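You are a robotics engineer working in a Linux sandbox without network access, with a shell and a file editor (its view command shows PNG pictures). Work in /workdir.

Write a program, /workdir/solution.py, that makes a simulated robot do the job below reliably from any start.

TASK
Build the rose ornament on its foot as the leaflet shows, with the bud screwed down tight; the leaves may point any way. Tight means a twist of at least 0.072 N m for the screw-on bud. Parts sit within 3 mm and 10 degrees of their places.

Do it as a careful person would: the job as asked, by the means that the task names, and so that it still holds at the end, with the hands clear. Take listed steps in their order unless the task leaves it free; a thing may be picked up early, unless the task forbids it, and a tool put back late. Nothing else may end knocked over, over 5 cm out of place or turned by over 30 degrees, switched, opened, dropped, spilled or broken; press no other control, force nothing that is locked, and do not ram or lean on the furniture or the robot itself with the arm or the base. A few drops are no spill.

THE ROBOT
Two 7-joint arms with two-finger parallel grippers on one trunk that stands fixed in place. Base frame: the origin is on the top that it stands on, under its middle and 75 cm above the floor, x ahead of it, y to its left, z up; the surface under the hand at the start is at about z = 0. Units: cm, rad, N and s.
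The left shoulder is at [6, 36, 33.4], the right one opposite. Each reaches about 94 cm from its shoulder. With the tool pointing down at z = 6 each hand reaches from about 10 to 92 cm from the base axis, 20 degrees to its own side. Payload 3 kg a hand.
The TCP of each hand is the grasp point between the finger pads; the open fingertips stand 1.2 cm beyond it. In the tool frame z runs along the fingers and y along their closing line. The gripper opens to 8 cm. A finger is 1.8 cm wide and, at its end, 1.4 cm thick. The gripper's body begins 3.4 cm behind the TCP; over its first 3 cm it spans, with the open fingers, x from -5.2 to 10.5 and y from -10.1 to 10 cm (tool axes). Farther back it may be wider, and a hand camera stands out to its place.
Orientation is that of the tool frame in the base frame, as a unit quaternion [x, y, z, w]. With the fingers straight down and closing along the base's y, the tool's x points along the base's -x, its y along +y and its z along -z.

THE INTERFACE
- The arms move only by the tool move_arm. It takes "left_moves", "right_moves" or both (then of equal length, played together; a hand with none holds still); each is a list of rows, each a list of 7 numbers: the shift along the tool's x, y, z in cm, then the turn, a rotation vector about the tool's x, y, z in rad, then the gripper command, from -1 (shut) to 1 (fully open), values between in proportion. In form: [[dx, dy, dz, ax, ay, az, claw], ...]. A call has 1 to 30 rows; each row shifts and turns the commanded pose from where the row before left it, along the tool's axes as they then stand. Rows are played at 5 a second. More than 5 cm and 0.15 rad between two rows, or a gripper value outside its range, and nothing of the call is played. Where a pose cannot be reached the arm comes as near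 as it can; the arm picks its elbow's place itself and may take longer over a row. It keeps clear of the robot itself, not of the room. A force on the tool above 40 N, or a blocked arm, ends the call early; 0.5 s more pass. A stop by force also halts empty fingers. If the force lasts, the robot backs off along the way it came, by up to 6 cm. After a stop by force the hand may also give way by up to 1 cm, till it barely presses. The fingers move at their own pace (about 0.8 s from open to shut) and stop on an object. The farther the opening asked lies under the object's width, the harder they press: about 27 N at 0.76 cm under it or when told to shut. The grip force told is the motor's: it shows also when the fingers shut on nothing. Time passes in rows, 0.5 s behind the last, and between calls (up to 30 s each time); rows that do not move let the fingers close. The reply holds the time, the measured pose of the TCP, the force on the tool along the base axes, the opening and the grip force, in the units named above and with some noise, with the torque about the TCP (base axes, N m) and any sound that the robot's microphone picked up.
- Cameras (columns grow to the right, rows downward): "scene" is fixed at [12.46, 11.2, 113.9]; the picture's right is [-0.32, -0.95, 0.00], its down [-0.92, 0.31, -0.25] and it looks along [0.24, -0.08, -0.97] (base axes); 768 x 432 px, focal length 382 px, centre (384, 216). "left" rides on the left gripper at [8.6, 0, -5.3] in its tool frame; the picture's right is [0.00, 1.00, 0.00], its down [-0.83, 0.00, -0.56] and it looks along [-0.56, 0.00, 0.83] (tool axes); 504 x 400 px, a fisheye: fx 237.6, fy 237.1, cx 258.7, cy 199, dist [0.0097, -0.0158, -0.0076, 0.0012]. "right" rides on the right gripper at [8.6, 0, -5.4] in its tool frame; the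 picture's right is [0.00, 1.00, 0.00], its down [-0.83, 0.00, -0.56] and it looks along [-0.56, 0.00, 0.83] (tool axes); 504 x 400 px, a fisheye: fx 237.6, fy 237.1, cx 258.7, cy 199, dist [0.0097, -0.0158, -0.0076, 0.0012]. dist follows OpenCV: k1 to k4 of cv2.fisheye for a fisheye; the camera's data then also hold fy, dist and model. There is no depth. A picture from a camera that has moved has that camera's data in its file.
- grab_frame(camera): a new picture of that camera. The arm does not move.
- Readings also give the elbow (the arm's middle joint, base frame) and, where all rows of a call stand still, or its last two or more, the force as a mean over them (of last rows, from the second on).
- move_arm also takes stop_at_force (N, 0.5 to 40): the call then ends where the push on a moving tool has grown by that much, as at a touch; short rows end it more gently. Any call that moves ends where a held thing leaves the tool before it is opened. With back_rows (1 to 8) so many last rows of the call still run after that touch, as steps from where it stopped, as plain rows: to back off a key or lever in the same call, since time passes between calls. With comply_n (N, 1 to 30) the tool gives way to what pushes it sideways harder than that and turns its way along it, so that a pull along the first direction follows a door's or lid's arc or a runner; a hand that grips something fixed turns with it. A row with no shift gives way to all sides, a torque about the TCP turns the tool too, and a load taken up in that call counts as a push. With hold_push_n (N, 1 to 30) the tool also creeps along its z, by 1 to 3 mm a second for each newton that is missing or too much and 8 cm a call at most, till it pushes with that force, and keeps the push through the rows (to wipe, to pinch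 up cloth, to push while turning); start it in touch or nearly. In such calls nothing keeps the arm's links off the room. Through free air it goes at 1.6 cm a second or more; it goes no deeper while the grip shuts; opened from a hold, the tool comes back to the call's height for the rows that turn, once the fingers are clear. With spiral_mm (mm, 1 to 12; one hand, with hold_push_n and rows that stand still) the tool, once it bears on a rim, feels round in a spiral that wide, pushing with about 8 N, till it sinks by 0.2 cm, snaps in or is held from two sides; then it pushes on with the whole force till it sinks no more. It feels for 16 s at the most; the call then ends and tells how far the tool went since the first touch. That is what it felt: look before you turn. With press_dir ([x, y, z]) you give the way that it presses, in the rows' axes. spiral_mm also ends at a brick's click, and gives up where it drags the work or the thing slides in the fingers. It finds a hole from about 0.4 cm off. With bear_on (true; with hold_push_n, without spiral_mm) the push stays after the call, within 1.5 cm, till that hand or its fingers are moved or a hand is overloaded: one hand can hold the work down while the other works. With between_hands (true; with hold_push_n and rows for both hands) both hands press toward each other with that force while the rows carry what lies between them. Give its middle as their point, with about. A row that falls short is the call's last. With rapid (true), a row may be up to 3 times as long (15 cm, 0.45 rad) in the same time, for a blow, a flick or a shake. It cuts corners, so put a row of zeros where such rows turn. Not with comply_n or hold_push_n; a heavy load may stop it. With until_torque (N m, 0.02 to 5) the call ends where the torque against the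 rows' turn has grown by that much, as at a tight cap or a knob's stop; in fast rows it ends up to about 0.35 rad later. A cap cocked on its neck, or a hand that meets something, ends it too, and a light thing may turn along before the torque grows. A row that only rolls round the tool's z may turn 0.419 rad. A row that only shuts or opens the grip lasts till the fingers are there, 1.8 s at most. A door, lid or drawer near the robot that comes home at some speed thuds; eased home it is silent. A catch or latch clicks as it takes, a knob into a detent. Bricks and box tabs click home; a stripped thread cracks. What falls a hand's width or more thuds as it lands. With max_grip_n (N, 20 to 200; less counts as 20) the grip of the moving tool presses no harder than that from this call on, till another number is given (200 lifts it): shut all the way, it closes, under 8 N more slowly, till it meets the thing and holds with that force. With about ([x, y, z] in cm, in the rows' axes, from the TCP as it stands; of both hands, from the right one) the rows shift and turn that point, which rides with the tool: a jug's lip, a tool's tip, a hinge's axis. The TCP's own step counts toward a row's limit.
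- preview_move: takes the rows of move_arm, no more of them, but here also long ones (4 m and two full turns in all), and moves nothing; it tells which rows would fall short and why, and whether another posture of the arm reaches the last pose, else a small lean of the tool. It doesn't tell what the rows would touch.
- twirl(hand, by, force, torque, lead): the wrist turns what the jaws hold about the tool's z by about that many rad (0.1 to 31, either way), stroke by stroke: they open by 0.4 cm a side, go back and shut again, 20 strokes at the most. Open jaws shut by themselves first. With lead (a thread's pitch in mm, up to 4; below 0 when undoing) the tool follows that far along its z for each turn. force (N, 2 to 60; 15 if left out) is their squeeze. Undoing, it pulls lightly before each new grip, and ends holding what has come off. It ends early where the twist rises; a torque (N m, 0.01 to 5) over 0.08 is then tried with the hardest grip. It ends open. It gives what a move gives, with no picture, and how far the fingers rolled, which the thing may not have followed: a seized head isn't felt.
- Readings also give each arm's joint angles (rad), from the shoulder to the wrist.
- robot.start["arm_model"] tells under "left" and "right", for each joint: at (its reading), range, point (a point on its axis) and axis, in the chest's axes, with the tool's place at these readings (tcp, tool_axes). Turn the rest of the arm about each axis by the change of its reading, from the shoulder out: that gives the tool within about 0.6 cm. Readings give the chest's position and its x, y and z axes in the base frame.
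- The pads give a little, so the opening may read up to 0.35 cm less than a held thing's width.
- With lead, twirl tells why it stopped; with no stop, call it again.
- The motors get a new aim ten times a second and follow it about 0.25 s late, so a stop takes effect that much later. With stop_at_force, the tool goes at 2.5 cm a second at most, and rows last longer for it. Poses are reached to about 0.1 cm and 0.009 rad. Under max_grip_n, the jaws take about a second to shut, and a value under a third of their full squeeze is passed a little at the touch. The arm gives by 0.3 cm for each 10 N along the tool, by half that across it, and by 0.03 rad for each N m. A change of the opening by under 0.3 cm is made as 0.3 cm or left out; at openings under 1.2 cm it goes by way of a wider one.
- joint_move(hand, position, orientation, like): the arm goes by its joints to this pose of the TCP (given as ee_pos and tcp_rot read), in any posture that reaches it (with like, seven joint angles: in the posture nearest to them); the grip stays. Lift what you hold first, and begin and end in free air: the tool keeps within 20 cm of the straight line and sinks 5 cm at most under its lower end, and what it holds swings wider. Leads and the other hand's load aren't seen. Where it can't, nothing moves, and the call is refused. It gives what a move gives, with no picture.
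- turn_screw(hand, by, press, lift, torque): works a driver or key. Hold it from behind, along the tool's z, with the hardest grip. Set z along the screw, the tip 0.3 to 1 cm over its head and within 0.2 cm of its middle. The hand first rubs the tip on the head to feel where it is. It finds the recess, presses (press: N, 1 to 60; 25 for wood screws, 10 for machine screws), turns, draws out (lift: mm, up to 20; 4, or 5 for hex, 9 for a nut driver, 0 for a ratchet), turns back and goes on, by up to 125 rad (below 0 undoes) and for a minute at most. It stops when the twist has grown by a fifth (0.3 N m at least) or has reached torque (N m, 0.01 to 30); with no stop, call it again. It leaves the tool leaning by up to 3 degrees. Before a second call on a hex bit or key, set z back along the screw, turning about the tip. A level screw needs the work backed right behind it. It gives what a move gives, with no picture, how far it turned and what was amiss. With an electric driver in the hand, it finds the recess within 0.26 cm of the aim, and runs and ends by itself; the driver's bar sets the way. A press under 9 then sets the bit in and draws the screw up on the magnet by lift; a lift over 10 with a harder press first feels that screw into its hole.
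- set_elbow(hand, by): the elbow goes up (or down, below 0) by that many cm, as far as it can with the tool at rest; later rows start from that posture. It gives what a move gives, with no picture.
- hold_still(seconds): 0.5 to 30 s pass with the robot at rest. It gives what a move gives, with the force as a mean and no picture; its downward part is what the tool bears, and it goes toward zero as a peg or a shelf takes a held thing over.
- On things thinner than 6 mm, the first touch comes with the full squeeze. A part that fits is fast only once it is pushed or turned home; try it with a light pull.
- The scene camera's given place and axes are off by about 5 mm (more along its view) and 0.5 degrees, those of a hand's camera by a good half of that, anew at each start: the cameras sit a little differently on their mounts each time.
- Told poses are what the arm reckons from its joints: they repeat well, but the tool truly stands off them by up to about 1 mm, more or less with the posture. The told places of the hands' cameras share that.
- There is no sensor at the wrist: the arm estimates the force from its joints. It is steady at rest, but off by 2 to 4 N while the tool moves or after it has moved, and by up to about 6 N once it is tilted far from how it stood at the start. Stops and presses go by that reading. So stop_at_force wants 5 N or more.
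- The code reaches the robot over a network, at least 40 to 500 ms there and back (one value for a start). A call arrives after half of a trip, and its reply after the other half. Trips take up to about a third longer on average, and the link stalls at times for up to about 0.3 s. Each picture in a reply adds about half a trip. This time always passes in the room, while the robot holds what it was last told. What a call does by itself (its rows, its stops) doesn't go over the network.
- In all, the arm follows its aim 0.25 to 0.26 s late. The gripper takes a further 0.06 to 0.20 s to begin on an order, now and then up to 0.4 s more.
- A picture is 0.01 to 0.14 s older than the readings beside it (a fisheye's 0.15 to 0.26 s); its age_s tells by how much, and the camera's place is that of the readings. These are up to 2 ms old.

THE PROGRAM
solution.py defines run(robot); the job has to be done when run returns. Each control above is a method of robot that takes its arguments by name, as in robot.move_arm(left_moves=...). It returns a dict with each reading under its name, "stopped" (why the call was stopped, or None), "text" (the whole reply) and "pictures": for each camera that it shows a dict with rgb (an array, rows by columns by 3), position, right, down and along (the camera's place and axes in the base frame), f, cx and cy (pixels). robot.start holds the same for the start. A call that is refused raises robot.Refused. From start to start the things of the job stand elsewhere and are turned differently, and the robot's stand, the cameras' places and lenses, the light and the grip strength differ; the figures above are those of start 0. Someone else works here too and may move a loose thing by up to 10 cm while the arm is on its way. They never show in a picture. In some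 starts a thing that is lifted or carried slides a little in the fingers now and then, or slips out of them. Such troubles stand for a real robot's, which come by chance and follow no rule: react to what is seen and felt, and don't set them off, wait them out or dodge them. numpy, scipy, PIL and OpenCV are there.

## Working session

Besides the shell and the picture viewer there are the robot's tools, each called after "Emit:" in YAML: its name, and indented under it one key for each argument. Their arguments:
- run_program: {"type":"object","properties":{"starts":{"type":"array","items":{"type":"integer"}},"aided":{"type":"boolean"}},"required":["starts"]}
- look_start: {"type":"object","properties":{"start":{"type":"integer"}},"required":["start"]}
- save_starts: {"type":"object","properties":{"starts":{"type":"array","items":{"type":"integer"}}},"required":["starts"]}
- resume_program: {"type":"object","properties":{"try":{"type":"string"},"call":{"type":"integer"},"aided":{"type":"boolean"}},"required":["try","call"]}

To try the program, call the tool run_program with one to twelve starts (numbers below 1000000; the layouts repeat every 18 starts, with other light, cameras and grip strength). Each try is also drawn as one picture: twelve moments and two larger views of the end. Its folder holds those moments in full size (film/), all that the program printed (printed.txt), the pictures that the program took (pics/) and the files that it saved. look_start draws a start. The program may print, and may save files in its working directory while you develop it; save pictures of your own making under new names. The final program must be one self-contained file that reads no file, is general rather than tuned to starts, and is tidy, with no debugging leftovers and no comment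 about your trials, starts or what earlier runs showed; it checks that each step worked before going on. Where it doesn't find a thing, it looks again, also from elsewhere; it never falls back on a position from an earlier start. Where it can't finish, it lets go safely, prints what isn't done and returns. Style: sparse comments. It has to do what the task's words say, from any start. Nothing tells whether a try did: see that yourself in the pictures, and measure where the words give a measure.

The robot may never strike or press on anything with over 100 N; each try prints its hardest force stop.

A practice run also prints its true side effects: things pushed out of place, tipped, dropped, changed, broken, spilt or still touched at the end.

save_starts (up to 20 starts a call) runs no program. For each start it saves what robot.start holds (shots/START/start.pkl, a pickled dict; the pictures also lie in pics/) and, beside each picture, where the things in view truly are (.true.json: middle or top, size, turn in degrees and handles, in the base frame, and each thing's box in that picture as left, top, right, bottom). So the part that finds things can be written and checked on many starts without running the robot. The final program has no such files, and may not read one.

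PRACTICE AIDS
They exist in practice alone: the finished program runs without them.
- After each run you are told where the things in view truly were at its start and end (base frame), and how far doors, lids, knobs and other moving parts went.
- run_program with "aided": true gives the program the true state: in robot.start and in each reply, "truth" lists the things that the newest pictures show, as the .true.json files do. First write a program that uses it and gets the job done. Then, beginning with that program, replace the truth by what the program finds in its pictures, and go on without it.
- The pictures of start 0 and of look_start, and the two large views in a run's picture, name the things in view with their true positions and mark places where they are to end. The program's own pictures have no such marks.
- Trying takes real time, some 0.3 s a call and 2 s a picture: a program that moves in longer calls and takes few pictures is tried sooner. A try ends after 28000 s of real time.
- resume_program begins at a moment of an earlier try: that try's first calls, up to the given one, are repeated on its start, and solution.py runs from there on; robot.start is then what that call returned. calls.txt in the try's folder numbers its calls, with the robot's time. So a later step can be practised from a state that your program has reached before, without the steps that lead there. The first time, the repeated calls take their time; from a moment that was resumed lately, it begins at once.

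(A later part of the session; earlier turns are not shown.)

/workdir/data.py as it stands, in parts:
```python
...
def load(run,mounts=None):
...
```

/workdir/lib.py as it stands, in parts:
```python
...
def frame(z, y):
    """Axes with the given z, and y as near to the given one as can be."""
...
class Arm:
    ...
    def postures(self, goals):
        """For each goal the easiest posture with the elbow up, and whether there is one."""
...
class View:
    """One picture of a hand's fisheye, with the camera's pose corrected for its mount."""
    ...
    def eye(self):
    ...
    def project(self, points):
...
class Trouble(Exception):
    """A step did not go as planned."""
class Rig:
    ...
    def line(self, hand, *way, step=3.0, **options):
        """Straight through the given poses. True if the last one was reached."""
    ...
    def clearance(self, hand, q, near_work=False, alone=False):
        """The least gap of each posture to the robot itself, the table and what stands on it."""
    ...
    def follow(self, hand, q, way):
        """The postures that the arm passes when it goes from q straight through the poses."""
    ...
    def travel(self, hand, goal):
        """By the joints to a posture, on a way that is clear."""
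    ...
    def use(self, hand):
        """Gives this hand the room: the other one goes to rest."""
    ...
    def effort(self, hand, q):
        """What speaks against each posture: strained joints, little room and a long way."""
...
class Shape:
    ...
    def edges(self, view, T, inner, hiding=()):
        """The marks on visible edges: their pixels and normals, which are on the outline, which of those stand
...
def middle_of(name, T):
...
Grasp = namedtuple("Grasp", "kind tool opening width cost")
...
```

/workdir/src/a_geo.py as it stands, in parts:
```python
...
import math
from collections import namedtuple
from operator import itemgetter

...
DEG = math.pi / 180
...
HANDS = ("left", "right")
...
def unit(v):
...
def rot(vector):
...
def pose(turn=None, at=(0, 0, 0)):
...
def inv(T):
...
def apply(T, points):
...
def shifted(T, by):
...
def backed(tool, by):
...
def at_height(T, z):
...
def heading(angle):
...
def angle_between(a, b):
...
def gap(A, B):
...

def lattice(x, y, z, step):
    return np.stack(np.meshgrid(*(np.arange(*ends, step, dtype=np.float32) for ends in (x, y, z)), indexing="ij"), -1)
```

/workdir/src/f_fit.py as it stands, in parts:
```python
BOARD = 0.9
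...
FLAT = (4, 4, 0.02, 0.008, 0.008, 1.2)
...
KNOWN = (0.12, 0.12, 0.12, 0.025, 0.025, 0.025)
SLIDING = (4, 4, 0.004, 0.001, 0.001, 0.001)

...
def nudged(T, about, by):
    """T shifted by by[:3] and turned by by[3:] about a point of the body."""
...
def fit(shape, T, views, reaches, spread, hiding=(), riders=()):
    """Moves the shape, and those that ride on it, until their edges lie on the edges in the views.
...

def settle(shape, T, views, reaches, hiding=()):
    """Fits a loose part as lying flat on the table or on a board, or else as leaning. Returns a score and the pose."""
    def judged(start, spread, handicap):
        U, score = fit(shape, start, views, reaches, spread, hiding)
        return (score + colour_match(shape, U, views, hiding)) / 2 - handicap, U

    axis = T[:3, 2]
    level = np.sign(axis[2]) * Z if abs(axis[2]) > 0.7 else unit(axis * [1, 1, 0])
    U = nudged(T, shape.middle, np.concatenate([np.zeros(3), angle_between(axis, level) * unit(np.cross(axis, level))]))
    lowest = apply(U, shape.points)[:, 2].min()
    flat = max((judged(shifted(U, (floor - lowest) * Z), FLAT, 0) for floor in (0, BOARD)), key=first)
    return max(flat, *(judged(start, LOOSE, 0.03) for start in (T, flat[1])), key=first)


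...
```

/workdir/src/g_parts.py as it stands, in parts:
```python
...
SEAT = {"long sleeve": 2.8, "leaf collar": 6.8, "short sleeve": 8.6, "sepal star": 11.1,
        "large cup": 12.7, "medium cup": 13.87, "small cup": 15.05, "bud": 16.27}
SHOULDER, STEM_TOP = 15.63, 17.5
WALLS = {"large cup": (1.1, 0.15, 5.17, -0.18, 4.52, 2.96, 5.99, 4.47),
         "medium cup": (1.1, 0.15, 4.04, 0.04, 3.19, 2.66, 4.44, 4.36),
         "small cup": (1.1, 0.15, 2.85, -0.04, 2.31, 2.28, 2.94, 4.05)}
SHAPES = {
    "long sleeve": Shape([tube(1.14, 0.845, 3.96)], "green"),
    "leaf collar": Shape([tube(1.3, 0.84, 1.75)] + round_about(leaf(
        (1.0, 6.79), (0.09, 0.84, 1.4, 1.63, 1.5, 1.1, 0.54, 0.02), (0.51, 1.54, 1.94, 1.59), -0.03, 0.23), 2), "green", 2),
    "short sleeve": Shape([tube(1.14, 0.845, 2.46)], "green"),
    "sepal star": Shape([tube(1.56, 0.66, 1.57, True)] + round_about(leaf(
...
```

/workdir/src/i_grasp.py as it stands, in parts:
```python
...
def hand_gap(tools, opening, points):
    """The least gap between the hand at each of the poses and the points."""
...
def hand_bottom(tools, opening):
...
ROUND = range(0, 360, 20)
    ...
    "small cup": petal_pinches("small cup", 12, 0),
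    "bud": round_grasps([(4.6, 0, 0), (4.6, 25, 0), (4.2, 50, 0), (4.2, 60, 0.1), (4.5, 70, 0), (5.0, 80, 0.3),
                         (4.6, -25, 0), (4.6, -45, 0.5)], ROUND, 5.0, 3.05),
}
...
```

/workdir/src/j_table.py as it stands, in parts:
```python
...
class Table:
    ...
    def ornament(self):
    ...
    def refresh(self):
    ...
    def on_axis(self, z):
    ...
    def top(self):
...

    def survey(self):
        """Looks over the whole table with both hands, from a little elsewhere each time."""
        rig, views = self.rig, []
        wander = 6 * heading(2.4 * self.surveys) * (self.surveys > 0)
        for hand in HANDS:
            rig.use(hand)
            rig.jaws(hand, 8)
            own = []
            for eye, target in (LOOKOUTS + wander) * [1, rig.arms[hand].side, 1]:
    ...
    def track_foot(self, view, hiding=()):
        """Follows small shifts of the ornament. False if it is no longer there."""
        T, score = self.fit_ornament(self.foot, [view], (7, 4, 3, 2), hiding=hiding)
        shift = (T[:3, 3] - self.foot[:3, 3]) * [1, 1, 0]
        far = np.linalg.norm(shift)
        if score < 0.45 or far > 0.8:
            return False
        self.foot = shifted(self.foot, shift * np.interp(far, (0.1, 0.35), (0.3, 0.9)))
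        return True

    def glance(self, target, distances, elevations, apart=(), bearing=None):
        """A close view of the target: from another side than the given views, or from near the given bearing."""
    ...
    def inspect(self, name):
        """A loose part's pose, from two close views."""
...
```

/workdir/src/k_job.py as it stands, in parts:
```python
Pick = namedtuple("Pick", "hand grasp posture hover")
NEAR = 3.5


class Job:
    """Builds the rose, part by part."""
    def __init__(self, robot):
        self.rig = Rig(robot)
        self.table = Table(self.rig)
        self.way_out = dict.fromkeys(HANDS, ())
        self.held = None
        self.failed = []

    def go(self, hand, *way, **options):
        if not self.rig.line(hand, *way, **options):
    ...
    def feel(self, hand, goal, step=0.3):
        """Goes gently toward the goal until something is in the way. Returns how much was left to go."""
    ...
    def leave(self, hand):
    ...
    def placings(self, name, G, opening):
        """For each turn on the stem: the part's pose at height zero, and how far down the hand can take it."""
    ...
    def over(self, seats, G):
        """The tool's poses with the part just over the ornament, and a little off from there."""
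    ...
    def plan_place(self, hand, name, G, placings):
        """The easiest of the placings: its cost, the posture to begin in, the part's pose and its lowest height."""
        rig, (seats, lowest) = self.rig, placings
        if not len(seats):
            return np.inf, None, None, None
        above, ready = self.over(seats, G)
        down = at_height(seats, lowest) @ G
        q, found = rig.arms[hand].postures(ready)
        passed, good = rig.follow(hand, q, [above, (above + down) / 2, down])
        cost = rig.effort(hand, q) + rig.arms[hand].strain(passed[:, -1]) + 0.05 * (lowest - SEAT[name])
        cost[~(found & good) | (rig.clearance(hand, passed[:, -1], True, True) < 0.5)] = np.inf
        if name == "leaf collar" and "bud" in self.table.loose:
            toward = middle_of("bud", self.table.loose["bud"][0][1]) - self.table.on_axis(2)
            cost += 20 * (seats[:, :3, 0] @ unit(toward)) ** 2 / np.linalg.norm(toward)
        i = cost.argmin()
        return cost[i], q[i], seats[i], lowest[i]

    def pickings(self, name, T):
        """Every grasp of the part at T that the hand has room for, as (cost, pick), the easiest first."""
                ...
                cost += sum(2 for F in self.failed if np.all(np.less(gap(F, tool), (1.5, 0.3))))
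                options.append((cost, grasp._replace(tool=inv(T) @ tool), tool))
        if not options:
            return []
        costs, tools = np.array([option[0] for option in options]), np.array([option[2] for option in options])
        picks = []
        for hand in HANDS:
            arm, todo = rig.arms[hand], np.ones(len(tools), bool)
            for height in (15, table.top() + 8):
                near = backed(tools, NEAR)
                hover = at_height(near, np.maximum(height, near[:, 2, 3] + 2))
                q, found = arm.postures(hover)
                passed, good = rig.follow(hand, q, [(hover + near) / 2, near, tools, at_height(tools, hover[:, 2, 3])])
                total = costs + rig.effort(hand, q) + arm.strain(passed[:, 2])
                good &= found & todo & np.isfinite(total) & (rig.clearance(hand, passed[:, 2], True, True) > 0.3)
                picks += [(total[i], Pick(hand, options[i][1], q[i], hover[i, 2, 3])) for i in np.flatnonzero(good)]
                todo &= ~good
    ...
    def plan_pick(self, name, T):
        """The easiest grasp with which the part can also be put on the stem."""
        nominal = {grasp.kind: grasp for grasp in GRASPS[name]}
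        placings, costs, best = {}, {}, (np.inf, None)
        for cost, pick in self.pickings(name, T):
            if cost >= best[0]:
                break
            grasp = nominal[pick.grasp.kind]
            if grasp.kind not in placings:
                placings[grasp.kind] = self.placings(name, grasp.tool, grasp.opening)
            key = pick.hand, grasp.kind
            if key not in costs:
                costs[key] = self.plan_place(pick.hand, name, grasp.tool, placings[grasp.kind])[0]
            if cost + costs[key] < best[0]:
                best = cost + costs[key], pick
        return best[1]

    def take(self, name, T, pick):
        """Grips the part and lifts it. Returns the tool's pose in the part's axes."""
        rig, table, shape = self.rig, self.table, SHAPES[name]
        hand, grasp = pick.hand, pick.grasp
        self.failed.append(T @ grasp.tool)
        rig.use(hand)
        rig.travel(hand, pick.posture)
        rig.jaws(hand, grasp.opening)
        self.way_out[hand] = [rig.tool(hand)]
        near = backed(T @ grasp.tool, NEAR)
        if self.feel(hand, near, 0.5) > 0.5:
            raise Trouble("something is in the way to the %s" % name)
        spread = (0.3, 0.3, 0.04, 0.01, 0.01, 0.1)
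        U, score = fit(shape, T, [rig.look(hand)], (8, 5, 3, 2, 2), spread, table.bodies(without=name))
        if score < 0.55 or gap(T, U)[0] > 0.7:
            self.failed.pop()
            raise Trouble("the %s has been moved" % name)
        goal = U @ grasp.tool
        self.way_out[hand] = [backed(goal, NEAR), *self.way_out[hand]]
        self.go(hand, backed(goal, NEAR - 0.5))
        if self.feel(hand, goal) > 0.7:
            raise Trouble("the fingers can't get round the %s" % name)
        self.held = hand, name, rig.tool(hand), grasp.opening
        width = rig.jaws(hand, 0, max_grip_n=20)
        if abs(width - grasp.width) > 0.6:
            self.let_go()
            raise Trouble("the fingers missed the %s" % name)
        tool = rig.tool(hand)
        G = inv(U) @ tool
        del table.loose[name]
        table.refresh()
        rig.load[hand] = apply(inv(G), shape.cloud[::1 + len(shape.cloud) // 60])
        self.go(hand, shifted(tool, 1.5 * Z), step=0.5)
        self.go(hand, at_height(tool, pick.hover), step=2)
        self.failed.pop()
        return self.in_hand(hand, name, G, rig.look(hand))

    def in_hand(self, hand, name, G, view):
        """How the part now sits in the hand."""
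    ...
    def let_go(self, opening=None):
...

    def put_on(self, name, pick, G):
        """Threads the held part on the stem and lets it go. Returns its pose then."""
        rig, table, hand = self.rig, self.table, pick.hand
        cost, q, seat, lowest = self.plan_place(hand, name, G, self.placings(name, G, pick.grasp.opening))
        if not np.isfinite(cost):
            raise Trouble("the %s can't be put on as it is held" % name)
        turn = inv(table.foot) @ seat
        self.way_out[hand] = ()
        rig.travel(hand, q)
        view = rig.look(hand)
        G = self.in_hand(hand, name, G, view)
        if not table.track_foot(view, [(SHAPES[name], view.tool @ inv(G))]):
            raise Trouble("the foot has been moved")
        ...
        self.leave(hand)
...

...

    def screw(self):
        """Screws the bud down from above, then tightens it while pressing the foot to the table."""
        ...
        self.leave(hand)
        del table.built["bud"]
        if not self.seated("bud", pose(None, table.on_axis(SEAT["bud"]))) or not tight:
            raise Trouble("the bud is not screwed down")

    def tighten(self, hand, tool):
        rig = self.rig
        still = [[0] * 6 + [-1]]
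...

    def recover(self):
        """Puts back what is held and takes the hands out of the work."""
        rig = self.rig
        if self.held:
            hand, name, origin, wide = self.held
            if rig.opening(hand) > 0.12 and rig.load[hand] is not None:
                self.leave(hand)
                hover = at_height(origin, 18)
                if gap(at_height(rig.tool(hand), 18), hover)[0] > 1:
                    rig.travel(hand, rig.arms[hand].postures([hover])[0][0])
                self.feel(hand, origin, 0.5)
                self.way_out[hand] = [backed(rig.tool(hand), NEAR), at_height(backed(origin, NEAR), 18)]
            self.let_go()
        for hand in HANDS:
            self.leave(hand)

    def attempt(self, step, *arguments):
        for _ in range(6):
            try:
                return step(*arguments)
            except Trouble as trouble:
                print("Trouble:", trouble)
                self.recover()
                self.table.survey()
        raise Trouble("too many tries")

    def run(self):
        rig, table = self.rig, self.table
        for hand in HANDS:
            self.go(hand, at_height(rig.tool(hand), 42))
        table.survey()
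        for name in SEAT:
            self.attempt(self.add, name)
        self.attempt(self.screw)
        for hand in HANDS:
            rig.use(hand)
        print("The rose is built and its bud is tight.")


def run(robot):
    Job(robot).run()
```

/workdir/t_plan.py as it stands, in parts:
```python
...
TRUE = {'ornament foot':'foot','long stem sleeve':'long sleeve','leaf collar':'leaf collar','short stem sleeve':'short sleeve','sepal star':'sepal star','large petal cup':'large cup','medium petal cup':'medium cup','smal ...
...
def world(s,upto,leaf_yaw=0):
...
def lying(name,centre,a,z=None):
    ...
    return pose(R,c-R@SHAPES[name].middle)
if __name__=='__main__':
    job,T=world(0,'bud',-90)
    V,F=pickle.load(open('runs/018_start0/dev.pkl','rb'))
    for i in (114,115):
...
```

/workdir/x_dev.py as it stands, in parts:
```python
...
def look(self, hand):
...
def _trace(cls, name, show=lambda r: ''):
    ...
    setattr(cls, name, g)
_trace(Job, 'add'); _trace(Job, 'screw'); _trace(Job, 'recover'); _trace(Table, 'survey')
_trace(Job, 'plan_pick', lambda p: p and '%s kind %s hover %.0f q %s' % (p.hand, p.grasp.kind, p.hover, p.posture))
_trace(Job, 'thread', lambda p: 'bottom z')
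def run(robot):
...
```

```bash
cd /workdir && cp src/k_job.py k_job_v1.bak && python3 - <<'EOF'
import re
def sub(path, old, new, count=1):
    s=open(path).read()
    assert s.count(old)>=1, (path, old)
    open(path,'w').write(s.replace(old,new,count))

sub('src/a_geo.py','from collections import namedtuple','from collections import Counter, namedtuple')
sub('src/a_geo.py','''def lattice(''','''def spiral(step, count):
    """Level offsets that cover a disc evenly, from its middle outward."""
    return [step * math.sqrt(k) * heading(2.4 * k) for k in range(1, count + 1)]


def lattice(''')

sub('src/f_fit.py','''def settle(shape''','''def levelled(shape, T, floor):
    """The nearest pose in which the shape stands or lies squarely on the floor."""
    axis = T[:3, 2]
    level = np.sign(axis[2]) * Z if abs(axis[2]) > 0.7 else unit(axis * [1, 1, 0])
    U = nudged(T, shape.middle, np.concatenate([np.zeros(3), angle_between(axis, level) * unit(np.cross(axis, level))]))
    return shifted(U, (floor - apply(U, shape.points)[:, 2].min()) * Z)


def settle(shape''')
sub('src/f_fit.py','''    axis = T[:3, 2]
    level = np.sign(axis[2]) * Z if abs(axis[2]) > 0.7 else unit(axis * [1, 1, 0])
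    U = nudged(T, shape.middle, np.concatenate([np.zeros(3), angle_between(axis, level) * unit(np.cross(axis, level))]))
    lowest = apply(U, shape.points)[:, 2].min()
    flat = max((judged(shifted(U, (floor - lowest) * Z), FLAT, 0) for floor in (0, BOARD)), key=first)
''','''    flat = max((judged(levelled(shape, T, floor), FLAT, 0) for floor in (0, BOARD)), key=first)
''')
sub('src/i_grasp.py','''(4.5, 70, 0), (5.0, 80, 0.3),
                         (4.6, -25, 0), (4.6, -45, 0.5)], ROUND, 5.0, 3.05),''','''(4.5, 70, 0), (4.6, -25, 0),
                         (4.6, -45, 0.5), (3.2, 90, 0), (3.2, 110, 0.2), (3.2, -70, 0.2), (3.2, -90, 0)], ROUND, 5.0, 3.1),''')

sub('src/j_table.py','''        self.foot = shifted(self.foot, shift * np.interp(far, (0.1, 0.35), (0.3, 0.9)))
''','''        self.foot = shifted(self.foot, shift * np.interp(far, (0.3, 0.5), (0.25, 0.8)))
''')
sub('src/j_table.py','''    def survey(self):''','''    def from_stem(self, name, T):
        return (middle_of(name, T) - self.foot[:3, 3]) * [1, 1, 0]

    def free_places(self, without):
        """A few places on the table with room round them, well away from the foot."""
        places = lattice((32, 56), (-44, 45), (0, 1), 2).reshape(-1, 3)
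        room = cKDTree(np.concatenate([self.clutter, self.points(without)])[:, :2]).query(places[:, :2])[0]
        worth = np.minimum(room, 12) - 0.1 * np.abs(places[:, 0] - 42)
        worth[(room < SHAPES[without].radius + 1.5) | (np.linalg.norm(places - self.on_axis(0), axis=1) < 22)] = 0
        chosen = []
        while worth.max() > 0 and len(chosen) < 3:
            chosen.append(places[worth.argmax()])
            worth[np.linalg.norm(places - chosen[-1], axis=1) < 12] = 0
        return chosen

    def survey(self):''')
s=open('src/j_table.py').read()
s+='''
    def on_stem(self, name, T):
        """Looks for a part that was let go on the stem at T. It counts as built if it is down, else as loose."""
        shape, offset, views = SHAPES[name], inv(self.foot) @ T, []
        yaws = (0, -20, 20, -45, 45, 90) if name == "leaf collar" else (0,)
        seats = (SEAT[name], STUD) if name == "bud" else (SEAT[name],)
        self.loose[name] = [(0, T)]
        self.refresh()
        for heights in (seats, seats, np.arange(SEAT[name], STEM_TOP + 0.5, 0.7)):
            views.append(self.glance(middle_of(name, T), (17, 21, 26), (30, 42), apart=views))
            self.track_foot(views[-1], [(shape, T)])
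            starts = [at_height(self.foot @ offset @ pose(rot(yaw * DEG * Z)), z) for yaw in yaws for z in heights]
            U, score = max((fit(shape, start, views, (8, 5, 3, 2, 2), THREADED, self.ornament()) for start in starts),
                           key=itemgetter(1))
            if score > 0.6 and seats[0] - 0.25 < U[2, 3] < seats[-1] + 0.25:
                self.built[name] = at_height(inv(self.foot) @ U, np.clip(U[2, 3], seats[0], seats[-1]))
                break
        self.loose[name] = [(0, U)]
        if name in self.built or score < 0.6:
            del self.loose[name]
        self.refresh()
        return name in self.built
'''
open('src/j_table.py','w').write(s)
sub('src/f_fit.py','''SLIDING =''','''THREADED = (0.1, 0.1, 1, 0.03, 0.03, 0.4)
SLIDING =''')
sub('src/g_parts.py','SHOULDER, STEM_TOP = 15.63, 17.5','# Where the stem\'s five flats end, where the bud stands before it is screwed on, and where the stem ends.\nSHOULDER, STUD, STEM_TOP = 15.63, 17.0, 17.5')

J='src/k_job.py'
sub(J,'''        self.held = None
        self.failed = []
''','''        self.held = None
        self.failed, self.put = [], {}
        self.tight = False
''')
sub(J,'''        if name == "leaf collar" and "bud" in self.table.loose:
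            toward = middle_of("bud", self.table.loose["bud"][0][1]) - self.table.on_axis(2)
            cost += 20 * (seats[:, :3, 0] @ unit(toward)) ** 2 / np.linalg.norm(toward)
''','')
sub(J,'''"""The easiest grasp with which the part can also be put on the stem."""''','''"""The easiest grasp with which the part can also be put on the stem, after its cost."""''')
sub(J,'''        return best[1]

''','''        return best

    def plan_shift(self, name, T):
        """A grasp, and the posture and pose in which it lays the part down where it is easy to take."""
        rig, table, shape = self.rig, self.table, SHAPES[name]
        picks = self.pickings(name, T)[:24]
        attitudes = [levelled(shape, T, 0)] + [np.eye(4)] * int(name != "bud" and T[2, 2] < 0.7)
        rests = [shifted(pose(rot(yaw * DEG * Z)), place) @ shifted(U, middle_of(name, U) * [-1, -1, 0])
                 for place in table.free_places(name) for U in attitudes for yaw in range(0, 360, 45)]
        worth = np.array([self.plan_pick(name, rest)[0] if picks else np.inf for rest in rests])
        rests, worth = np.array(rests)[np.isfinite(worth)], worth[np.isfinite(worth)]
        points, best = np.concatenate([table.points(without=name)[::2], table.clutter]), (np.inf,)
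        for cost, pick in picks:
            if not len(rests) or cost + worth.min() > best[0]:
                break
            tools, opening = rests @ pick.grasp.tool, pick.grasp.opening
            q, found = rig.arms[pick.hand].postures(at_height(tools, 15))
            passed, good = rig.follow(pick.hand, q, [at_height(tools, 9), tools])
            good &= found & (hand_bottom(tools, opening) > 0.1) & (hand_gap(tools, opening, points) > 1)
            good &= rig.clearance(pick.hand, passed[:, -1], True, True) > 0.3
            total = np.where(good, cost + worth + rig.effort(pick.hand, q), np.inf)
            i = total.argmin()
            best = min(best, (total[i], pick, q[i], rests[i]), key=first)
        if not np.isfinite(best[0]):
            raise Trouble("there is no way to grip the %s" % name)
        return best[1:]

''')
sub(J,'''        self.go(hand, shifted(tool, 1.5 * Z), step=0.5)
        self.go(hand, at_height(tool, pick.hover), step=2)
''','''        away = table.from_stem(name, U)
        far = np.linalg.norm(away)
        lifted = shifted(tool, 1.5 * Z + max(0, 7.5 + shape.radius - far) * (far > 3) * unit(away))
        self.way_out[hand] = [at_height(lifted, pick.hover)]
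        self.go(hand, shifted(tool, 1.5 * Z), lifted, step=0.5)
        self.go(hand, self.way_out[hand].pop(), step=2)
''')
sub(J,'''            for height in (15, table.top() + 8):''','''            for height in (15, table.top() + 8)[int(lowest > 2.5):]:''')
s=open(J).read()
a=s.index('    def put_on('); b=s.index('    def screw(')
s=s[:a]+'''    def set_down(self, goal):
        """Lowers what is held to where the tool's goal has it rest, lets go and draws back."""
        hand = self.held[0]
        self.way_out[hand] = [self.rig.tool(hand)]
        self.go(hand, shifted(goal, 2.5 * Z), step=1.5)
        self.feel(hand, goal)
        tool = self.rig.tool(hand)
        self.way_out[hand] = [backed(tool, NEAR), at_height(backed(tool, NEAR), 16)]
        self.let_go()
        self.leave(hand)
        return tool

    def shift(self, name):
        """Lays the part down elsewhere."""
        T = self.table.inspect(name)
        pick, q, rest = self.plan_shift(name, T)
        G = self.take(name, T, pick)
        self.rig.travel(pick.hand, q)
        G = self.in_hand(pick.hand, name, G, self.rig.look(pick.hand))
        self.table.loose[name] = [(0, self.set_down(rest @ G) @ inv(G))]
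        self.table.refresh()

    def put_on(self, name, pick, G):
        """Threads the held part on the stem and lets it go."""
        rig, table, hand = self.rig, self.table, pick.hand
        cost, q, seat, lowest = self.plan_place(hand, name, G, self.placings(name, G, pick.grasp.opening))
        if not np.isfinite(cost):
            raise Trouble("the %s can't be put on as it is held" % name)
        turn = inv(table.foot) @ seat
        rig.travel(hand, q)
        view = rig.look(hand)
        G = self.in_hand(hand, name, G, view)
        if not table.track_foot(view, [(SHAPES[name], view.tool @ inv(G))]):
            raise Trouble("the foot has been moved")
        above, ready = self.over(table.foot @ turn, G)
        self.way_out[hand] = [above, ready]
        self.go(hand, above, step=1.5)
        self.put[name] = at_height(turn, SEAT[name])
        self.thread(hand, name, turn, G, lowest)
        out = backed(rig.tool(hand), 3.0 * (name in WALLS))
        self.way_out[hand] = [out, at_height(out, max(ready[2, 3], table.top() + 10))]
        self.let_go(1.4 if name in WALLS else None)
        self.leave(hand)

    def thread(self, hand, name, turn, G, lowest):
        """Lowers the part on the stem, feeling for the stem's end and then for its flats."""
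        rig, table, keyed = self.rig, self.table, SHAPES[name].fold == 5
        at_top = [pose(None, aside) for aside in (spiral(0.1, 30) if name == "bud" else spiral(0.2, 12))]
        at_shoulder = [pose(None, aside) for aside in spiral(0.055, 36)]
        if keyed:
            at_shoulder = [pose(rot(sign * angle * DEG * Z)) for angle in (7, 14, 21, 28, 35) for sign in (1, -1)]
        through = STEM_TOP - 0.25 if name == "bud" else max(lowest + 0.25, SHOULDER - 0.8)
        foot = centre = table.foot
        start = STEM_TOP + 0.4
        while True:
            self.go(hand, at_height(foot @ turn, start) @ G, step=0.5)
            self.feel(hand, at_height(foot @ turn, lowest) @ G, 0.25)
            reached = (rig.tool(hand) @ inv(G))[2, 3]
            if reached < through:
                table.foot = foot
                return
            on_top = reached > STEM_TOP - 0.25
            if not on_top and start > STEM_TOP:
                centre, start = foot, SHOULDER + 0.4
            tries = at_top if on_top else at_shoulder
            if not tries:
                raise Trouble("the %s does not go on the stem" % name)
            foot = centre @ tries.pop(0)
            self.go(hand, shifted(rig.tool(hand), 0.5 * Z), step=0.5)
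            G = self.in_hand(hand, name, G, rig.look(hand))

    def add(self, name):
        table = self.table
        if name in self.put and name not in table.loose and table.on_stem(name, table.foot @ self.put[name]):
            return
        T = table.inspect(name)
        pick = self.plan_pick(name, T)[1]
        if pick is None:
            return self.shift(name)
        self.put_on(name, pick, self.take(name, T, pick))
        if not table.on_stem(name, table.foot @ self.put[name]):
            raise Trouble("the %s is not in its place" % name)

'''+s[b:]
a=s.index('        del table.built["bud"]'); b=s.index('    def tighten(')
s=s[:a]+'''        del table.built["bud"]
        if not (table.on_stem("bud", table.foot @ self.put["bud"]) and table.built["bud"][2, 3] < SEAT["bud"] + 0.25 and tight):
            raise Trouble("the bud is not screwed down")
        self.tight = True

'''+s[b:]
a=s.index('    def recover(')
s=s[:a]+'''    def recover(self):
        """Puts back what is held and takes the hands out of the work."""
        rig = self.rig
        if self.held:
            hand, _, origin, _ = self.held
            if rig.opening(hand) > 0.12 and rig.load[hand] is not None:
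                self.leave(hand)
                hover = at_height(origin, max(16, origin[2, 3] + 9))
                if gap(at_height(rig.tool(hand), hover[2, 3]), hover)[0] > 1:
                    rig.travel(hand, rig.arms[hand].postures([hover])[0][0])
                self.set_down(origin)
            else:
                self.let_go()
        for hand in HANDS:
            self.leave(hand)

    def step(self, name, troubles):
        """The next thing to do, with the named part next in turn."""
        bud = self.table.loose.get("bud")
        if name is None:
            self.screw()
        elif name != "bud" and bud and troubles < 2 and np.linalg.norm(self.table.from_stem("bud", bud[0][1])) < HEMMED:
            self.shift("bud")
        else:
            self.add(name)

    def run(self):
        rig, table = self.rig, self.table
        for hand in HANDS:
            rig.line(hand, at_height(rig.tool(hand), 42))
        steps, troubles, known = Counter(), Counter(), False
        while not self.tight:
            name = next((name for name in SEAT if name not in table.built), None)
            steps[name] += 1
            if steps[name] > 10:
                return self.give_up()
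            try:
                if not known:
                    self.recover()
                    table.survey()
                    known = True
                self.step(name, troubles[name])
            except Trouble as trouble:
                print("Trouble:", trouble)
                troubles[name] += 1
                known = False
        self.withdraw()
        print("The rose is built and its bud is tight.")

    def withdraw(self):
        for hand in HANDS:
            with suppress(Trouble):
                self.rig.use(hand)

    def give_up(self):
        with suppress(Trouble):
            self.recover()
        if self.held:
            hand = self.held[0]
            self.feel(hand, at_height(self.rig.tool(hand), 1.5), 0.5)
            self.let_go()
            self.rig.line(hand, shifted(self.rig.tool(hand), 12 * Z))
        self.withdraw()
        missing = [name for name in SEAT if name not in self.table.built]
        print("Not done: " + "".join("the %s is not on the stem, " % name for name in missing) + "the bud is not tight.")


def run(robot):
    Job(robot).run()
'''
s=s.replace('NEAR = 3.5\n','NEAR = 3.5\n# A bud that lies nearer than this to the stem would be hemmed in by the leaves and petals.\nHEMMED = 17.5\n')
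open(J,'w').write(s)
sub('src/a_geo.py','from operator','from contextlib import suppress\nfrom operator')
sub('x_dev.py',"_trace(Job, 'add');","_trace(Job, 'add'); _trace(Job, 'shift'); _trace(Job, 'plan_shift', lambda p: '%s %s rest %s axis %s' % (p[0].hand, p[0].grasp.kind, p[2][:3, 3], p[2][:3, 2]));")
sub('x_dev.py',"""_trace(Job, 'plan_pick', lambda p: p and '%s kind %s hover %.0f q %s' % (p.hand, p.grasp.kind, p.hover, p.posture))
_trace(Job, 'thread', lambda p: 'bottom z')""","""_trace(Job, 'thread')
_take = Job.take
def take(self, name, T, p):
    print('take %s: %s kind %s hover %.0f q %s' % (name, p.hand, p.grasp.kind, p.hover, p.posture)); return _take(self, name, T, p)
take.__code__ = take.__code__.replace(co_name='_t'); Job.take = take""")
EOF
cat mk.sh; ./mk.sh; cat > t1.py <<'EOF'
from t_plan import *
for s in (0,16,5):
  job,T=world(s,'long sleeve')
  for n,t in T.items():
    if n in TRUE and TRUE[n] not in ('foot','bud'): job.table.loose[TRUE[n]]=[(0,pose(rot((t['yaw']+18)*DEG*Z),[*t['centre'][:2],t['foot_top_z'][0]]))]
  for a in range(0,360,90):
    B=lying('bud',T['screw-on bud']['centre'],a*DEG)
    job.table.loose['bud']=[(0,B)]; job.table.refresh()
    t0=time.time()
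    try:
        p,q,rest=job.plan_shift('bud',B); print(s,a,p.hand,p.grasp.kind,rest[:3,3],rest[:3,2],q,'%.1f'%(time.time()-t0))
    except Trouble as e: print(s,a,e)
EOF
python3 t1.py
```

```text
cat src/[a-z]_*.py > lib.py
0 0 left (3.2, 90) [50.22 17.78  1.62] [-0.71  0.71  0.  ] [ 0.36  0.04 -0.    2.57  0.    0.53 -0.42] 10.1
0 90 left (3.2, 90) [50.22 17.78  1.62] [-0.71  0.71  0.  ] [ 0.36  0.04 -0.    2.57  0.    0.53 -0.42] 10.0
0 180 left (3.2, 90) [50.22 17.78  1.62] [-0.71  0.71  0.  ] [ 0.36  0.04 -0.    2.57  0.    0.53 -0.42] 10.0
0 270 left (3.2, -90) [50.22 22.22  1.62] [-0.71 -0.71  0.  ] [ 0.37  0.04 -0.    2.57  0.    0.53 -1.99] 10.7
16 0 right (3.2, 90) [46.22 -5.78  1.62] [-0.71 -0.71  0.  ] [ 0.63  0.09 -0.    2.5   0.    0.55 -0.15] 11.3
16 90 there is no way to grip the bud
16 180 right (3.2, -90) [47.14 -8.    1.62] [-1.  0.  0.] [ 0.64  0.09 -0.    2.5   0.    0.55 -2.51] 11.5
16 270 left (4.6, -45) [39.78  8.22  1.62] [ 0.71 -0.71  0.  ] [ 0.72  0.54 -0.    1.79 -0.05  1.6  -0.05] 11.4
5 0 right (4.5, 70) [ 50.86 -18.     1.62] [1. 0. 0.] [ 0.31  0.36  0.    2.04  0.12  1.08 -2.9 ] 8.7
5 90 right (3.2, -90) [ 44.22 -20.22   1.62] [-0.71  0.71  0.  ] [ 0.47 -0.07  0.    2.72  0.    0.5  -1.89] 8.6
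5 180 right (3.2, 110) [ 44.22 -15.78   1.62] [-0.71 -0.71  0.  ] [ 0.5   0.06 -0.    2.48 -0.12  0.94 -0.2 ] 8.7
5 270 right (3.2, 90) [ 44.22 -15.78   1.62] [-0.71 -0.71  0.  ] [ 0.46 -0.08 -0.    2.72  0.    0.5  -0.32] 8.5
```

```bash
cd /workdir && python3 - <<'EOF'
s=open('src/i_grasp.py').read()
s=s.replace('''(3.2, -90, 0)], ROUND, 5.0, 3.1),''','''(3.2, -90, 0)], ROUND, 5.0, 3.1)
    + [Grasp(("ends", side), pose(frame(-X, side * Z), 3.14 * Z), 7.8, 6.15, 0.8) for side in (1, -1)],''')
open('src/i_grasp.py','w').write(s)
EOF
./mk.sh; sed -i 's/for s in (0,16,5)/for s in (16,)/' t1.py; python3 t1.py; cat lib.py x_dev.py > solution.py
```

```text
16 0 right (3.2, 90) [46.22 -5.78  1.62] [-0.71 -0.71  0.  ] [ 0.63  0.09 -0.    2.5   0.    0.55 -0.15] 11.5
16 90 right ('ends', -1) [46.22 -5.78  1.62] [-0.71 -0.71  0.  ] [ 0.63  0.1  -0.    2.49  0.    0.55  1.42] 11.3
16 180 right (3.2, -90) [47.14 -8.    1.62] [-1.  0.  0.] [ 0.64  0.09 -0.    2.5   0.    0.55 -2.51] 11.3
16 270 right ('ends', 1) [46.22 -5.78  1.62] [-0.71 -0.71  0.  ] [ 0.63  0.1   0.    2.49 -0.    0.55 -1.72] 11.0
```

Emit:
run_program:
  starts: [36,52]
  aided: true

```text
start 36: the program ran to its end; ended at 772 s after 483 calls; force stops 0; side effects: none; picture: runs/019_start36/film.png
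truly, at the start (base frame, cm): ornament foot middle [21.7, -1.9, 8.7], turned 71.0 degrees; leaf collar middle [35.8, -14.5, 1.9], turned 8.0 degrees; short stem sleeve middle [31.1, -22.7, 2.2], turned -177.0 degrees; sepal star middle [22.1, 13.6, 1.7], turned -12.0 degrees; large petal cup middle [35.8, 38.7, 3.2], turned -127.0 degrees; medium petal cup middle [35.7, -36.6, 3.1], turned -112.0 degrees; small petal cup middle [33.4, 17.1, 2.9], turned -123.0 degrees; screw-on bud middle [21.5, -15.1, 2.5], turned 1.0 degrees; glue nozzle middle [48.0, -34.5, 16.9], turned to 120.0 degrees (shut 0.0, open 120.0); glue bottle collar middle [48.0, -34.5, 15.0], turned -128.0 degrees; glue bottle middle [48.0, -34.5, 7.8], turned -128.0 degrees; bird house ornament middle [50.9, -60.7, 13.8], turned -144.0 degrees; leaflet middle [66.8, 18.0, 13.3], turned -90.0 degrees; oval sign middle [50.0, -59.5, 9.1], turned -144.0 degrees; thirty second key middle [20.7, -55.9, 9.9], slid to -0.0 (shut 0.0, open 0.2); orange middle [64.7, -52.6, 10.6], turned -41.0 degrees
truly, at the end (base frame, cm): ornament foot middle [21.7, -1.9, 8.7], turned 71.0 degrees; long stem sleeve middle [19.9, 24.4, 2.9], turned -91.0 degrees; leaf collar middle [35.8, -14.5, 1.9], turned 8.0 degrees; short stem sleeve middle [31.1, -22.7, 2.2], turned -177.0 degrees; sepal star middle [22.1, 13.6, 1.7], turned -12.0 degrees; large petal cup middle [35.8, 38.7, 3.2], turned -127.0 degrees; medium petal cup middle [35.7, -36.6, 3.1], turned -112.0 degrees; small petal cup middle [33.4, 17.1, 2.9], turned -123.0 degrees; screw-on bud middle [44.4, -24.0, 1.6], turned -5.0 degrees; glue nozzle middle [48.0, -34.5, 16.9], turned to 120.0 degrees (shut 0.0, open 120.0); glue bottle collar middle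 [48.0, -34.5, 15.0], turned -128.0 degrees
truly, parts that move: glue nozzle turns from 0 (shut) to 120 (open) degrees: 120 at the start, 120 to 120 on the way, 120 at the end; thirty second key slides from 0 (shut) to 2 (open) mm: -0 at the start, -0 to -0 on the way, -0 at the end; sixty second key slides from 0 (shut) to 2 (open) mm: -0 at the start, -0 to -0 on the way, -0 at the end

start 52: the program ran to its end; ended at 398 s after 317 calls; force stops 0; side effects: none; picture: runs/019_start52/film.png
truly, at the start (base frame, cm): ornament foot middle [21.4, -1.8, 8.7], turned -160.0 degrees; long stem sleeve middle [19.7, 22.1, 2.9], turned -93.0 degrees; leaf collar middle [29.7, -19.4, 1.9], turned 5.0 degrees; short stem sleeve middle [28.8, -28.9, 2.2], turned -55.0 degrees; sepal star middle [19.3, 14.3, 1.7], turned 32.0 degrees; large petal cup middle [38.5, 31.7, 2.8], turned 142.0 degrees; medium petal cup middle [34.8, -37.8, 3.1], turned 122.0 degrees; small petal cup middle [31.4, 18.1, 2.9], turned -108.0 degrees; screw-on bud middle [31.0, -2.0, 1.6], turned 73.0 degrees; glue nozzle middle [48.0, -34.5, 16.9], turned to 120.0 degrees (shut 0.0, open 120.0); glue bottle collar middle [48.0, -34.5, 15.0], turned -128.0 degrees; bird house ornament middle [50.9, -60.7, 13.8], turned -144.0 degrees; oval sign middle [50.0, -59.5, 9.1], turned -144.0 degrees; leaflet middle [66.8, 18.0, 13.3], turned -90.0 degrees; glue bottle middle [48.0, -34.5, 7.8], turned -128.0 degrees; orange middle [67.4, -59.1, 16.4], turned -90.0 degrees
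truly, at the end (base frame, cm): ornament foot middle [21.4, -1.8, 8.7], turned -160.0 degrees; long stem sleeve middle [19.7, 22.1, 2.9], turned -93.0 degrees; leaf collar middle [29.7, -19.4, 1.9], turned 5.0 degrees; short stem sleeve middle [28.8, -28.9, 2.2], turned -55.0 degrees; sepal star middle [19.3, 14.3, 1.7], turned 32.0 degrees; large petal cup middle [38.5, 31.7, 2.8], turned 142.0 degrees; medium petal cup middle [34.8, -37.8, 3.1], turned 122.0 degrees; small petal cup middle [31.4, 18.1, 2.9], turned -108.0 degrees; screw-on bud middle [31.0, -2.0, 1.6], turned 73.0 degrees; glue nozzle middle [48.0, -34.5, 16.9], turned to 120.0 degrees (shut 0.0, open 120.0); glue bottle collar middle [48.0, -34.5, 15.0], turned -128.0 degrees
truly, parts that move: glue nozzle turns from 0 (shut) to 120 (open) degrees: 120 at the start, 120 to 120 on the way, 120 at the end; thirty second key slides from 0 (shut) to 2 (open) mm: -0 at the start, -0 to -0 on the way, -0 at the end; sixty second key slides from 0 (shut) to 2 (open) mm: -0 at the start, -0 to -0 on the way, -0 at the end
```

```bash
cd /workdir; for s in 36 52; do echo == $s; grep -v "best_rest\|find_foot" runs/019_start$s/log.txt | cut -c1-210 | head -42; done
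```

```text
== 36
recover []  t=2 call 2 cpu 0
survey []  t=2 call 2 cpu 0
   fit#3 fit_ornament<measure_foot foot v[8, 9, 10] 0.73 moved 0.14/0.0 err [-0.08 -0.05  0.  ] tilt 0/0 dyaw -17
   fit#4 fit_ornament<measure_foot foot v[8, 9, 10] 0.84 moved 0.05/0.0 err [-0.09 -0.1   0.  ] tilt 0/0 dyaw -2
shift ['bud']  t=0 call 44 cpu 12
   fit#6 inspect<shift bud v[11, 12] 0.85 moved 0.05/4.3 err [ 0.02  0.08 -0.08] tilt 93/89
   fit#7 inspect<shift bud v[11, 12] 0.87 moved 0.10/5.6 err [-0.01 -0.14 -0.06] tilt 88/89
plan_shift ['bud']  t=0 call 54 cpu 12
  -> left (3.2, -90) rest [ 44.44 -20.89   1.61] axis [-0.14 -0.99 -0.  ]
take bud: left kind (3.2, -90) hover 15 q [ 1.27  0.23  0.    2.3   0.02  0.58 -0.46]
   fit#8 take<shift bud v[13] 0.73 moved 0.07/0.6 err [ 0.03 -0.14 -0.06] tilt 88/89
  call 63 move_arm play<jaws<take<shift [ 21.52 -15.33   2.41] F[-0.7, 0.2, 0.1] M[0.01, 0.0, 0.21] w3.03  []
   fit#9 in_hand<take bud v[14] 0.52 moved 0.04/0.1 err [-0.01 -0.09 -0.  ] tilt 88/89
   fit#10 in_hand<take bud v[14] 0.65 moved 0.18/2.0 err [-0.03 -0.01  0.08] tilt 89/89
   fit#11 in_hand<shift bud v[15] 0.58 moved 0.03/0.1 err [ 0.01 -0.06  0.06] tilt 91/91
   fit#12 in_hand<shift bud v[15] 0.62 moved 0.06/0.6 err [ 0.03 -0.03  0.08] tilt 91/91
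add ['long sleeve']  t=131 call 75 cpu 20
take long sleeve: left kind (2.9, 50) hover 15 q [ 0.66 -0.07 -0.    2.74  0.03  1.34  0.02]
   fit#14 take<add long sleeve v[18] 0.81 moved 0.07/0.0 err [ 0.03 -0.1  -0.02] tilt 0/0
  call 97 move_arm play<jaws<take<add [20.03 24.5   3.84] F[0.0, -0.8, 2.4] M[0.0, -0.3, 0.0] w2.24  []
   fit#15 in_hand<take long sleeve v[19] 0.47 moved 0.01/0.0 err [ 0.05  0.04 -0.06] tilt 0/0
   fit#16 in_hand<take long sleeve v[19] 0.80 moved 0.13/0.8 err [ 0.01 -0.04  0.05] tilt 1/0
   fit#17 in_hand<put_on long sleeve v[20] 0.72 moved 0.06/0.1 err [-0.03 -0.05  0.09] tilt 0/1
   fit#18 in_hand<put_on long sleeve v[20] 0.83 moved 0.10/0.8 err [-0.04 -0.07  0.11] tilt 1/1
   fit#19 fit_ornament<track_foot foot v[20] 0.17 moved 0.12/0.0 err [-0.18 -0.03 -0.  ] tilt 0/0 dyaw -2
Trouble: the foot has been moved
recover []  t=0 call 105 cpu 22
survey []  t=190 call 111 cpu 22
add ['long sleeve']  t=0 call 142 cpu 30
take long sleeve: left kind (2.9, 50) hover 15 q [ 0.69 -0.07  0.    2.74 -0.    1.35 -0.  ]
   fit#25 take<add long sleeve v[31] 0.79 moved 0.09/0.0 err [-0.02 -0.07 -0.02] tilt 0/0
  call 162 move_arm play<jaws<take<add [19.97 24.48  3.86] F[1.1, -0.4, 2.6] M[-0.12, -0.22, 0.04] w2.24  []
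   fit#26 in_hand<take long sleeve v[32] 0.62 moved 0.04/0.2 err [ 0.08 -0.04 -0.05] tilt 0/0
   fit#27 in_hand<take long sleeve v[32] 0.77 moved 0.13/0.9 err [ 0.04 -0.06  0.02] tilt 1/0
   fit#28 in_hand<put_on long sleeve v[33] 0.75 moved 0.04/0.1 err [-0.03 -0.08  0.05] tilt 0/1
   fit#29 in_hand<put_on long sleeve v[33] 0.82 moved 0.09/0.7 err [-0.02 -0.1   0.08] tilt 1/1
   fit#30 fit_ornament<track_foot foot v[33] 0.14 moved 0.04/0.0 err [-0.13 -0.2  -0.  ] tilt 0/0 dyaw -2
Trouble: the foot has been moved
recover []  t=0 call 170 cpu 32
survey []  t=293 call 176 cpu 32
add ['long sleeve']  t=0 call 206 cpu 40
take long sleeve: left kind (2.9, 50) hover 15 q [ 0.58 -0.07 -0.    2.74  0.1   1.34  0.06]
== 52
recover []  t=2 call 2 cpu 0
survey []  t=2 call 2 cpu 0
Trouble: there is no place to look from
recover []  t=0 call 31 cpu 10
survey []  t=0 call 31 cpu 10
Trouble: the foot is not to be seen
recover []  t=0 call 63 cpu 12
survey []  t=0 call 63 cpu 12
Trouble: the foot is not to be seen
recover []  t=0 call 93 cpu 13
survey []  t=0 call 93 cpu 13
Trouble: the foot is not to be seen
recover []  t=0 call 125 cpu 15
survey []  t=0 call 125 cpu 15
Trouble: the foot is not to be seen
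recover []  t=0 call 158 cpu 16
survey []  t=0 call 158 cpu 16
Trouble: the foot is not to be seen
recover []  t=0 call 188 cpu 18
survey []  t=0 call 188 cpu 18
Trouble: the foot is not to be seen
recover []  t=0 call 219 cpu 19
survey []  t=0 call 219 cpu 19
Trouble: the foot is not to be seen
recover []  t=0 call 251 cpu 20
survey []  t=0 call 251 cpu 20
Trouble: the foot is not to be seen
recover []  t=0 call 283 cpu 22
survey []  t=0 call 283 cpu 22
Trouble: the foot is not to be seen
recover []  t=0 call 316 cpu 23
Not done: the long sleeve is not on the stem, the leaf collar is not on the stem, the short sleeve is not on the stem, the sepal star is not on the stem, the large cup is not on the stem, the medium cup is not 
END t=398 cpu 23 {'foot': ([21.4, -1.8, 8.7], -160.0, 0, 0.0), 'long sleeve': ([19.7, 22.1, 2.9], -93.0, 0, 0.9), 'leaf collar': ([29.7, -19.4, 1.9], 5.0, 0, 0.9), 'short sleeve': ([28.8, -28.9, 2.2], -55.0, 0,
```

```bash
cd /workdir && cat > dv.py <<'EOF'
import pickle,sys,glob
from lib import *
from PIL import Image
np.set_printoptions(precision=2, suppress=True, linewidth=200)
def load(run):
    run=sorted(glob.glob('runs/*%s'%run))[-1]
    V,F=pickle.load(open(run+'/dev.pkl','rb'))
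    for d in V:
        v=View.__new__(View); v.__dict__.update(d['view']); v.smooth=cv2.GaussianBlur(v.rgb.astype(np.float32),(0,0),0.6); v._masks={}; d['view']=v
    return V,F
def overlay(view,items,centre=None,half=None,n=380,inner=True):
    if centre is None:
        M=np.array([[-n/400,0,n/2+n/400*252],[0,-n/400,n]]); k=1
    else:
        c=view.project(centre); h=half/np.linalg.norm(centre-view.eye)*view.focal[0]*1.05
        k=n/(2*h); M=np.array([[-k,0,n/2+k*c[0]],[0,-k,n/2+k*c[1]]])
    im=cv2.warpAffine(view.rgb,M,(n,n),flags=cv2.INTER_CUBIC)
    for sh,T in items:
        idx,px,nr,out,con,w=sh.edges(view,T,inner,[i for i in items if i[0] is not sh])
        for p,o in zip(px@M[:,:2].T+M[:,2],out):
            cv2.circle(im,(int(p[0]*16),int(p[1]*16)),12,(255,255,0) if o else (0,255,255),-1,cv2.LINE_AA,4)
    return im
def sheet(ims,path='m0.png',cols=4):
    ims=list(ims); 
    while len(ims)%cols and len(ims)>cols: ims.append(ims[0]*0)
    Image.fromarray(np.vstack([np.hstack(ims[i:i+cols]) for i in range(0,len(ims),cols)])).save(path)
if __name__=='__main__':
    V,F=load(sys.argv[1]); ims=[]
    for a in sys.argv[2:]:
        if a[0]=='v': ims.append(overlay(V[int(a[1:])]['view'],[])); continue
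        who,name,T,ids,sc=F[int(a)]
        sh=SHAPES[name]
        for i in ids:
            if i<0: continue
            if name=='foot': ims.append(overlay(V[i]['view'],[(sh,T),(SHAPES['stem'],T)]))
            else: ims.append(overlay(V[i]['view'],[(sh,T)],middle_of(name,T),sh.radius*1.15+0.7))
    sheet(ims)
EOF
grep -a "find_foot" runs/019_start52/log.txt | head -5 | cut -c1-150; python3 dv.py 019_start36 19 4; cp m0.png m1.png; python3 dv.py 019_start52 v0 v1 v2 v3 v4 v5 v6 v7
```

```text
   fit#0 fit_ornament<find_foot foot v[-1, 6, 7, 5] 0.24 moved 0.30/0.0 err [  7.2  -48.78   0.  ] tilt 0/0 dyaw -2
   fit#1 fit_ornament<find_foot foot v[-1] 0.52 moved 0.52/0.0 err [ 44.55 -63.79   0.  ] tilt 0/0 dyaw -2
   fit#2 fit_ornament<find_foot foot v[] 0.00 moved 0.00/0.0 err [ 44.55 -63.79   0.  ] tilt 0/0 dyaw -2
   fit#3 fit_ornament<find_foot foot v[14, 15, 13, 12] 0.20 moved 0.28/0.0 err [  7.54 -50.36   0.  ] tilt 0/0 dyaw -2
   fit#4 fit_ornament<find_foot foot v[14, 15, 13, 12] 0.24 moved 0.08/0.0 err [  7.47 -47.44  -0.  ] tilt 0/0 dyaw -2
```

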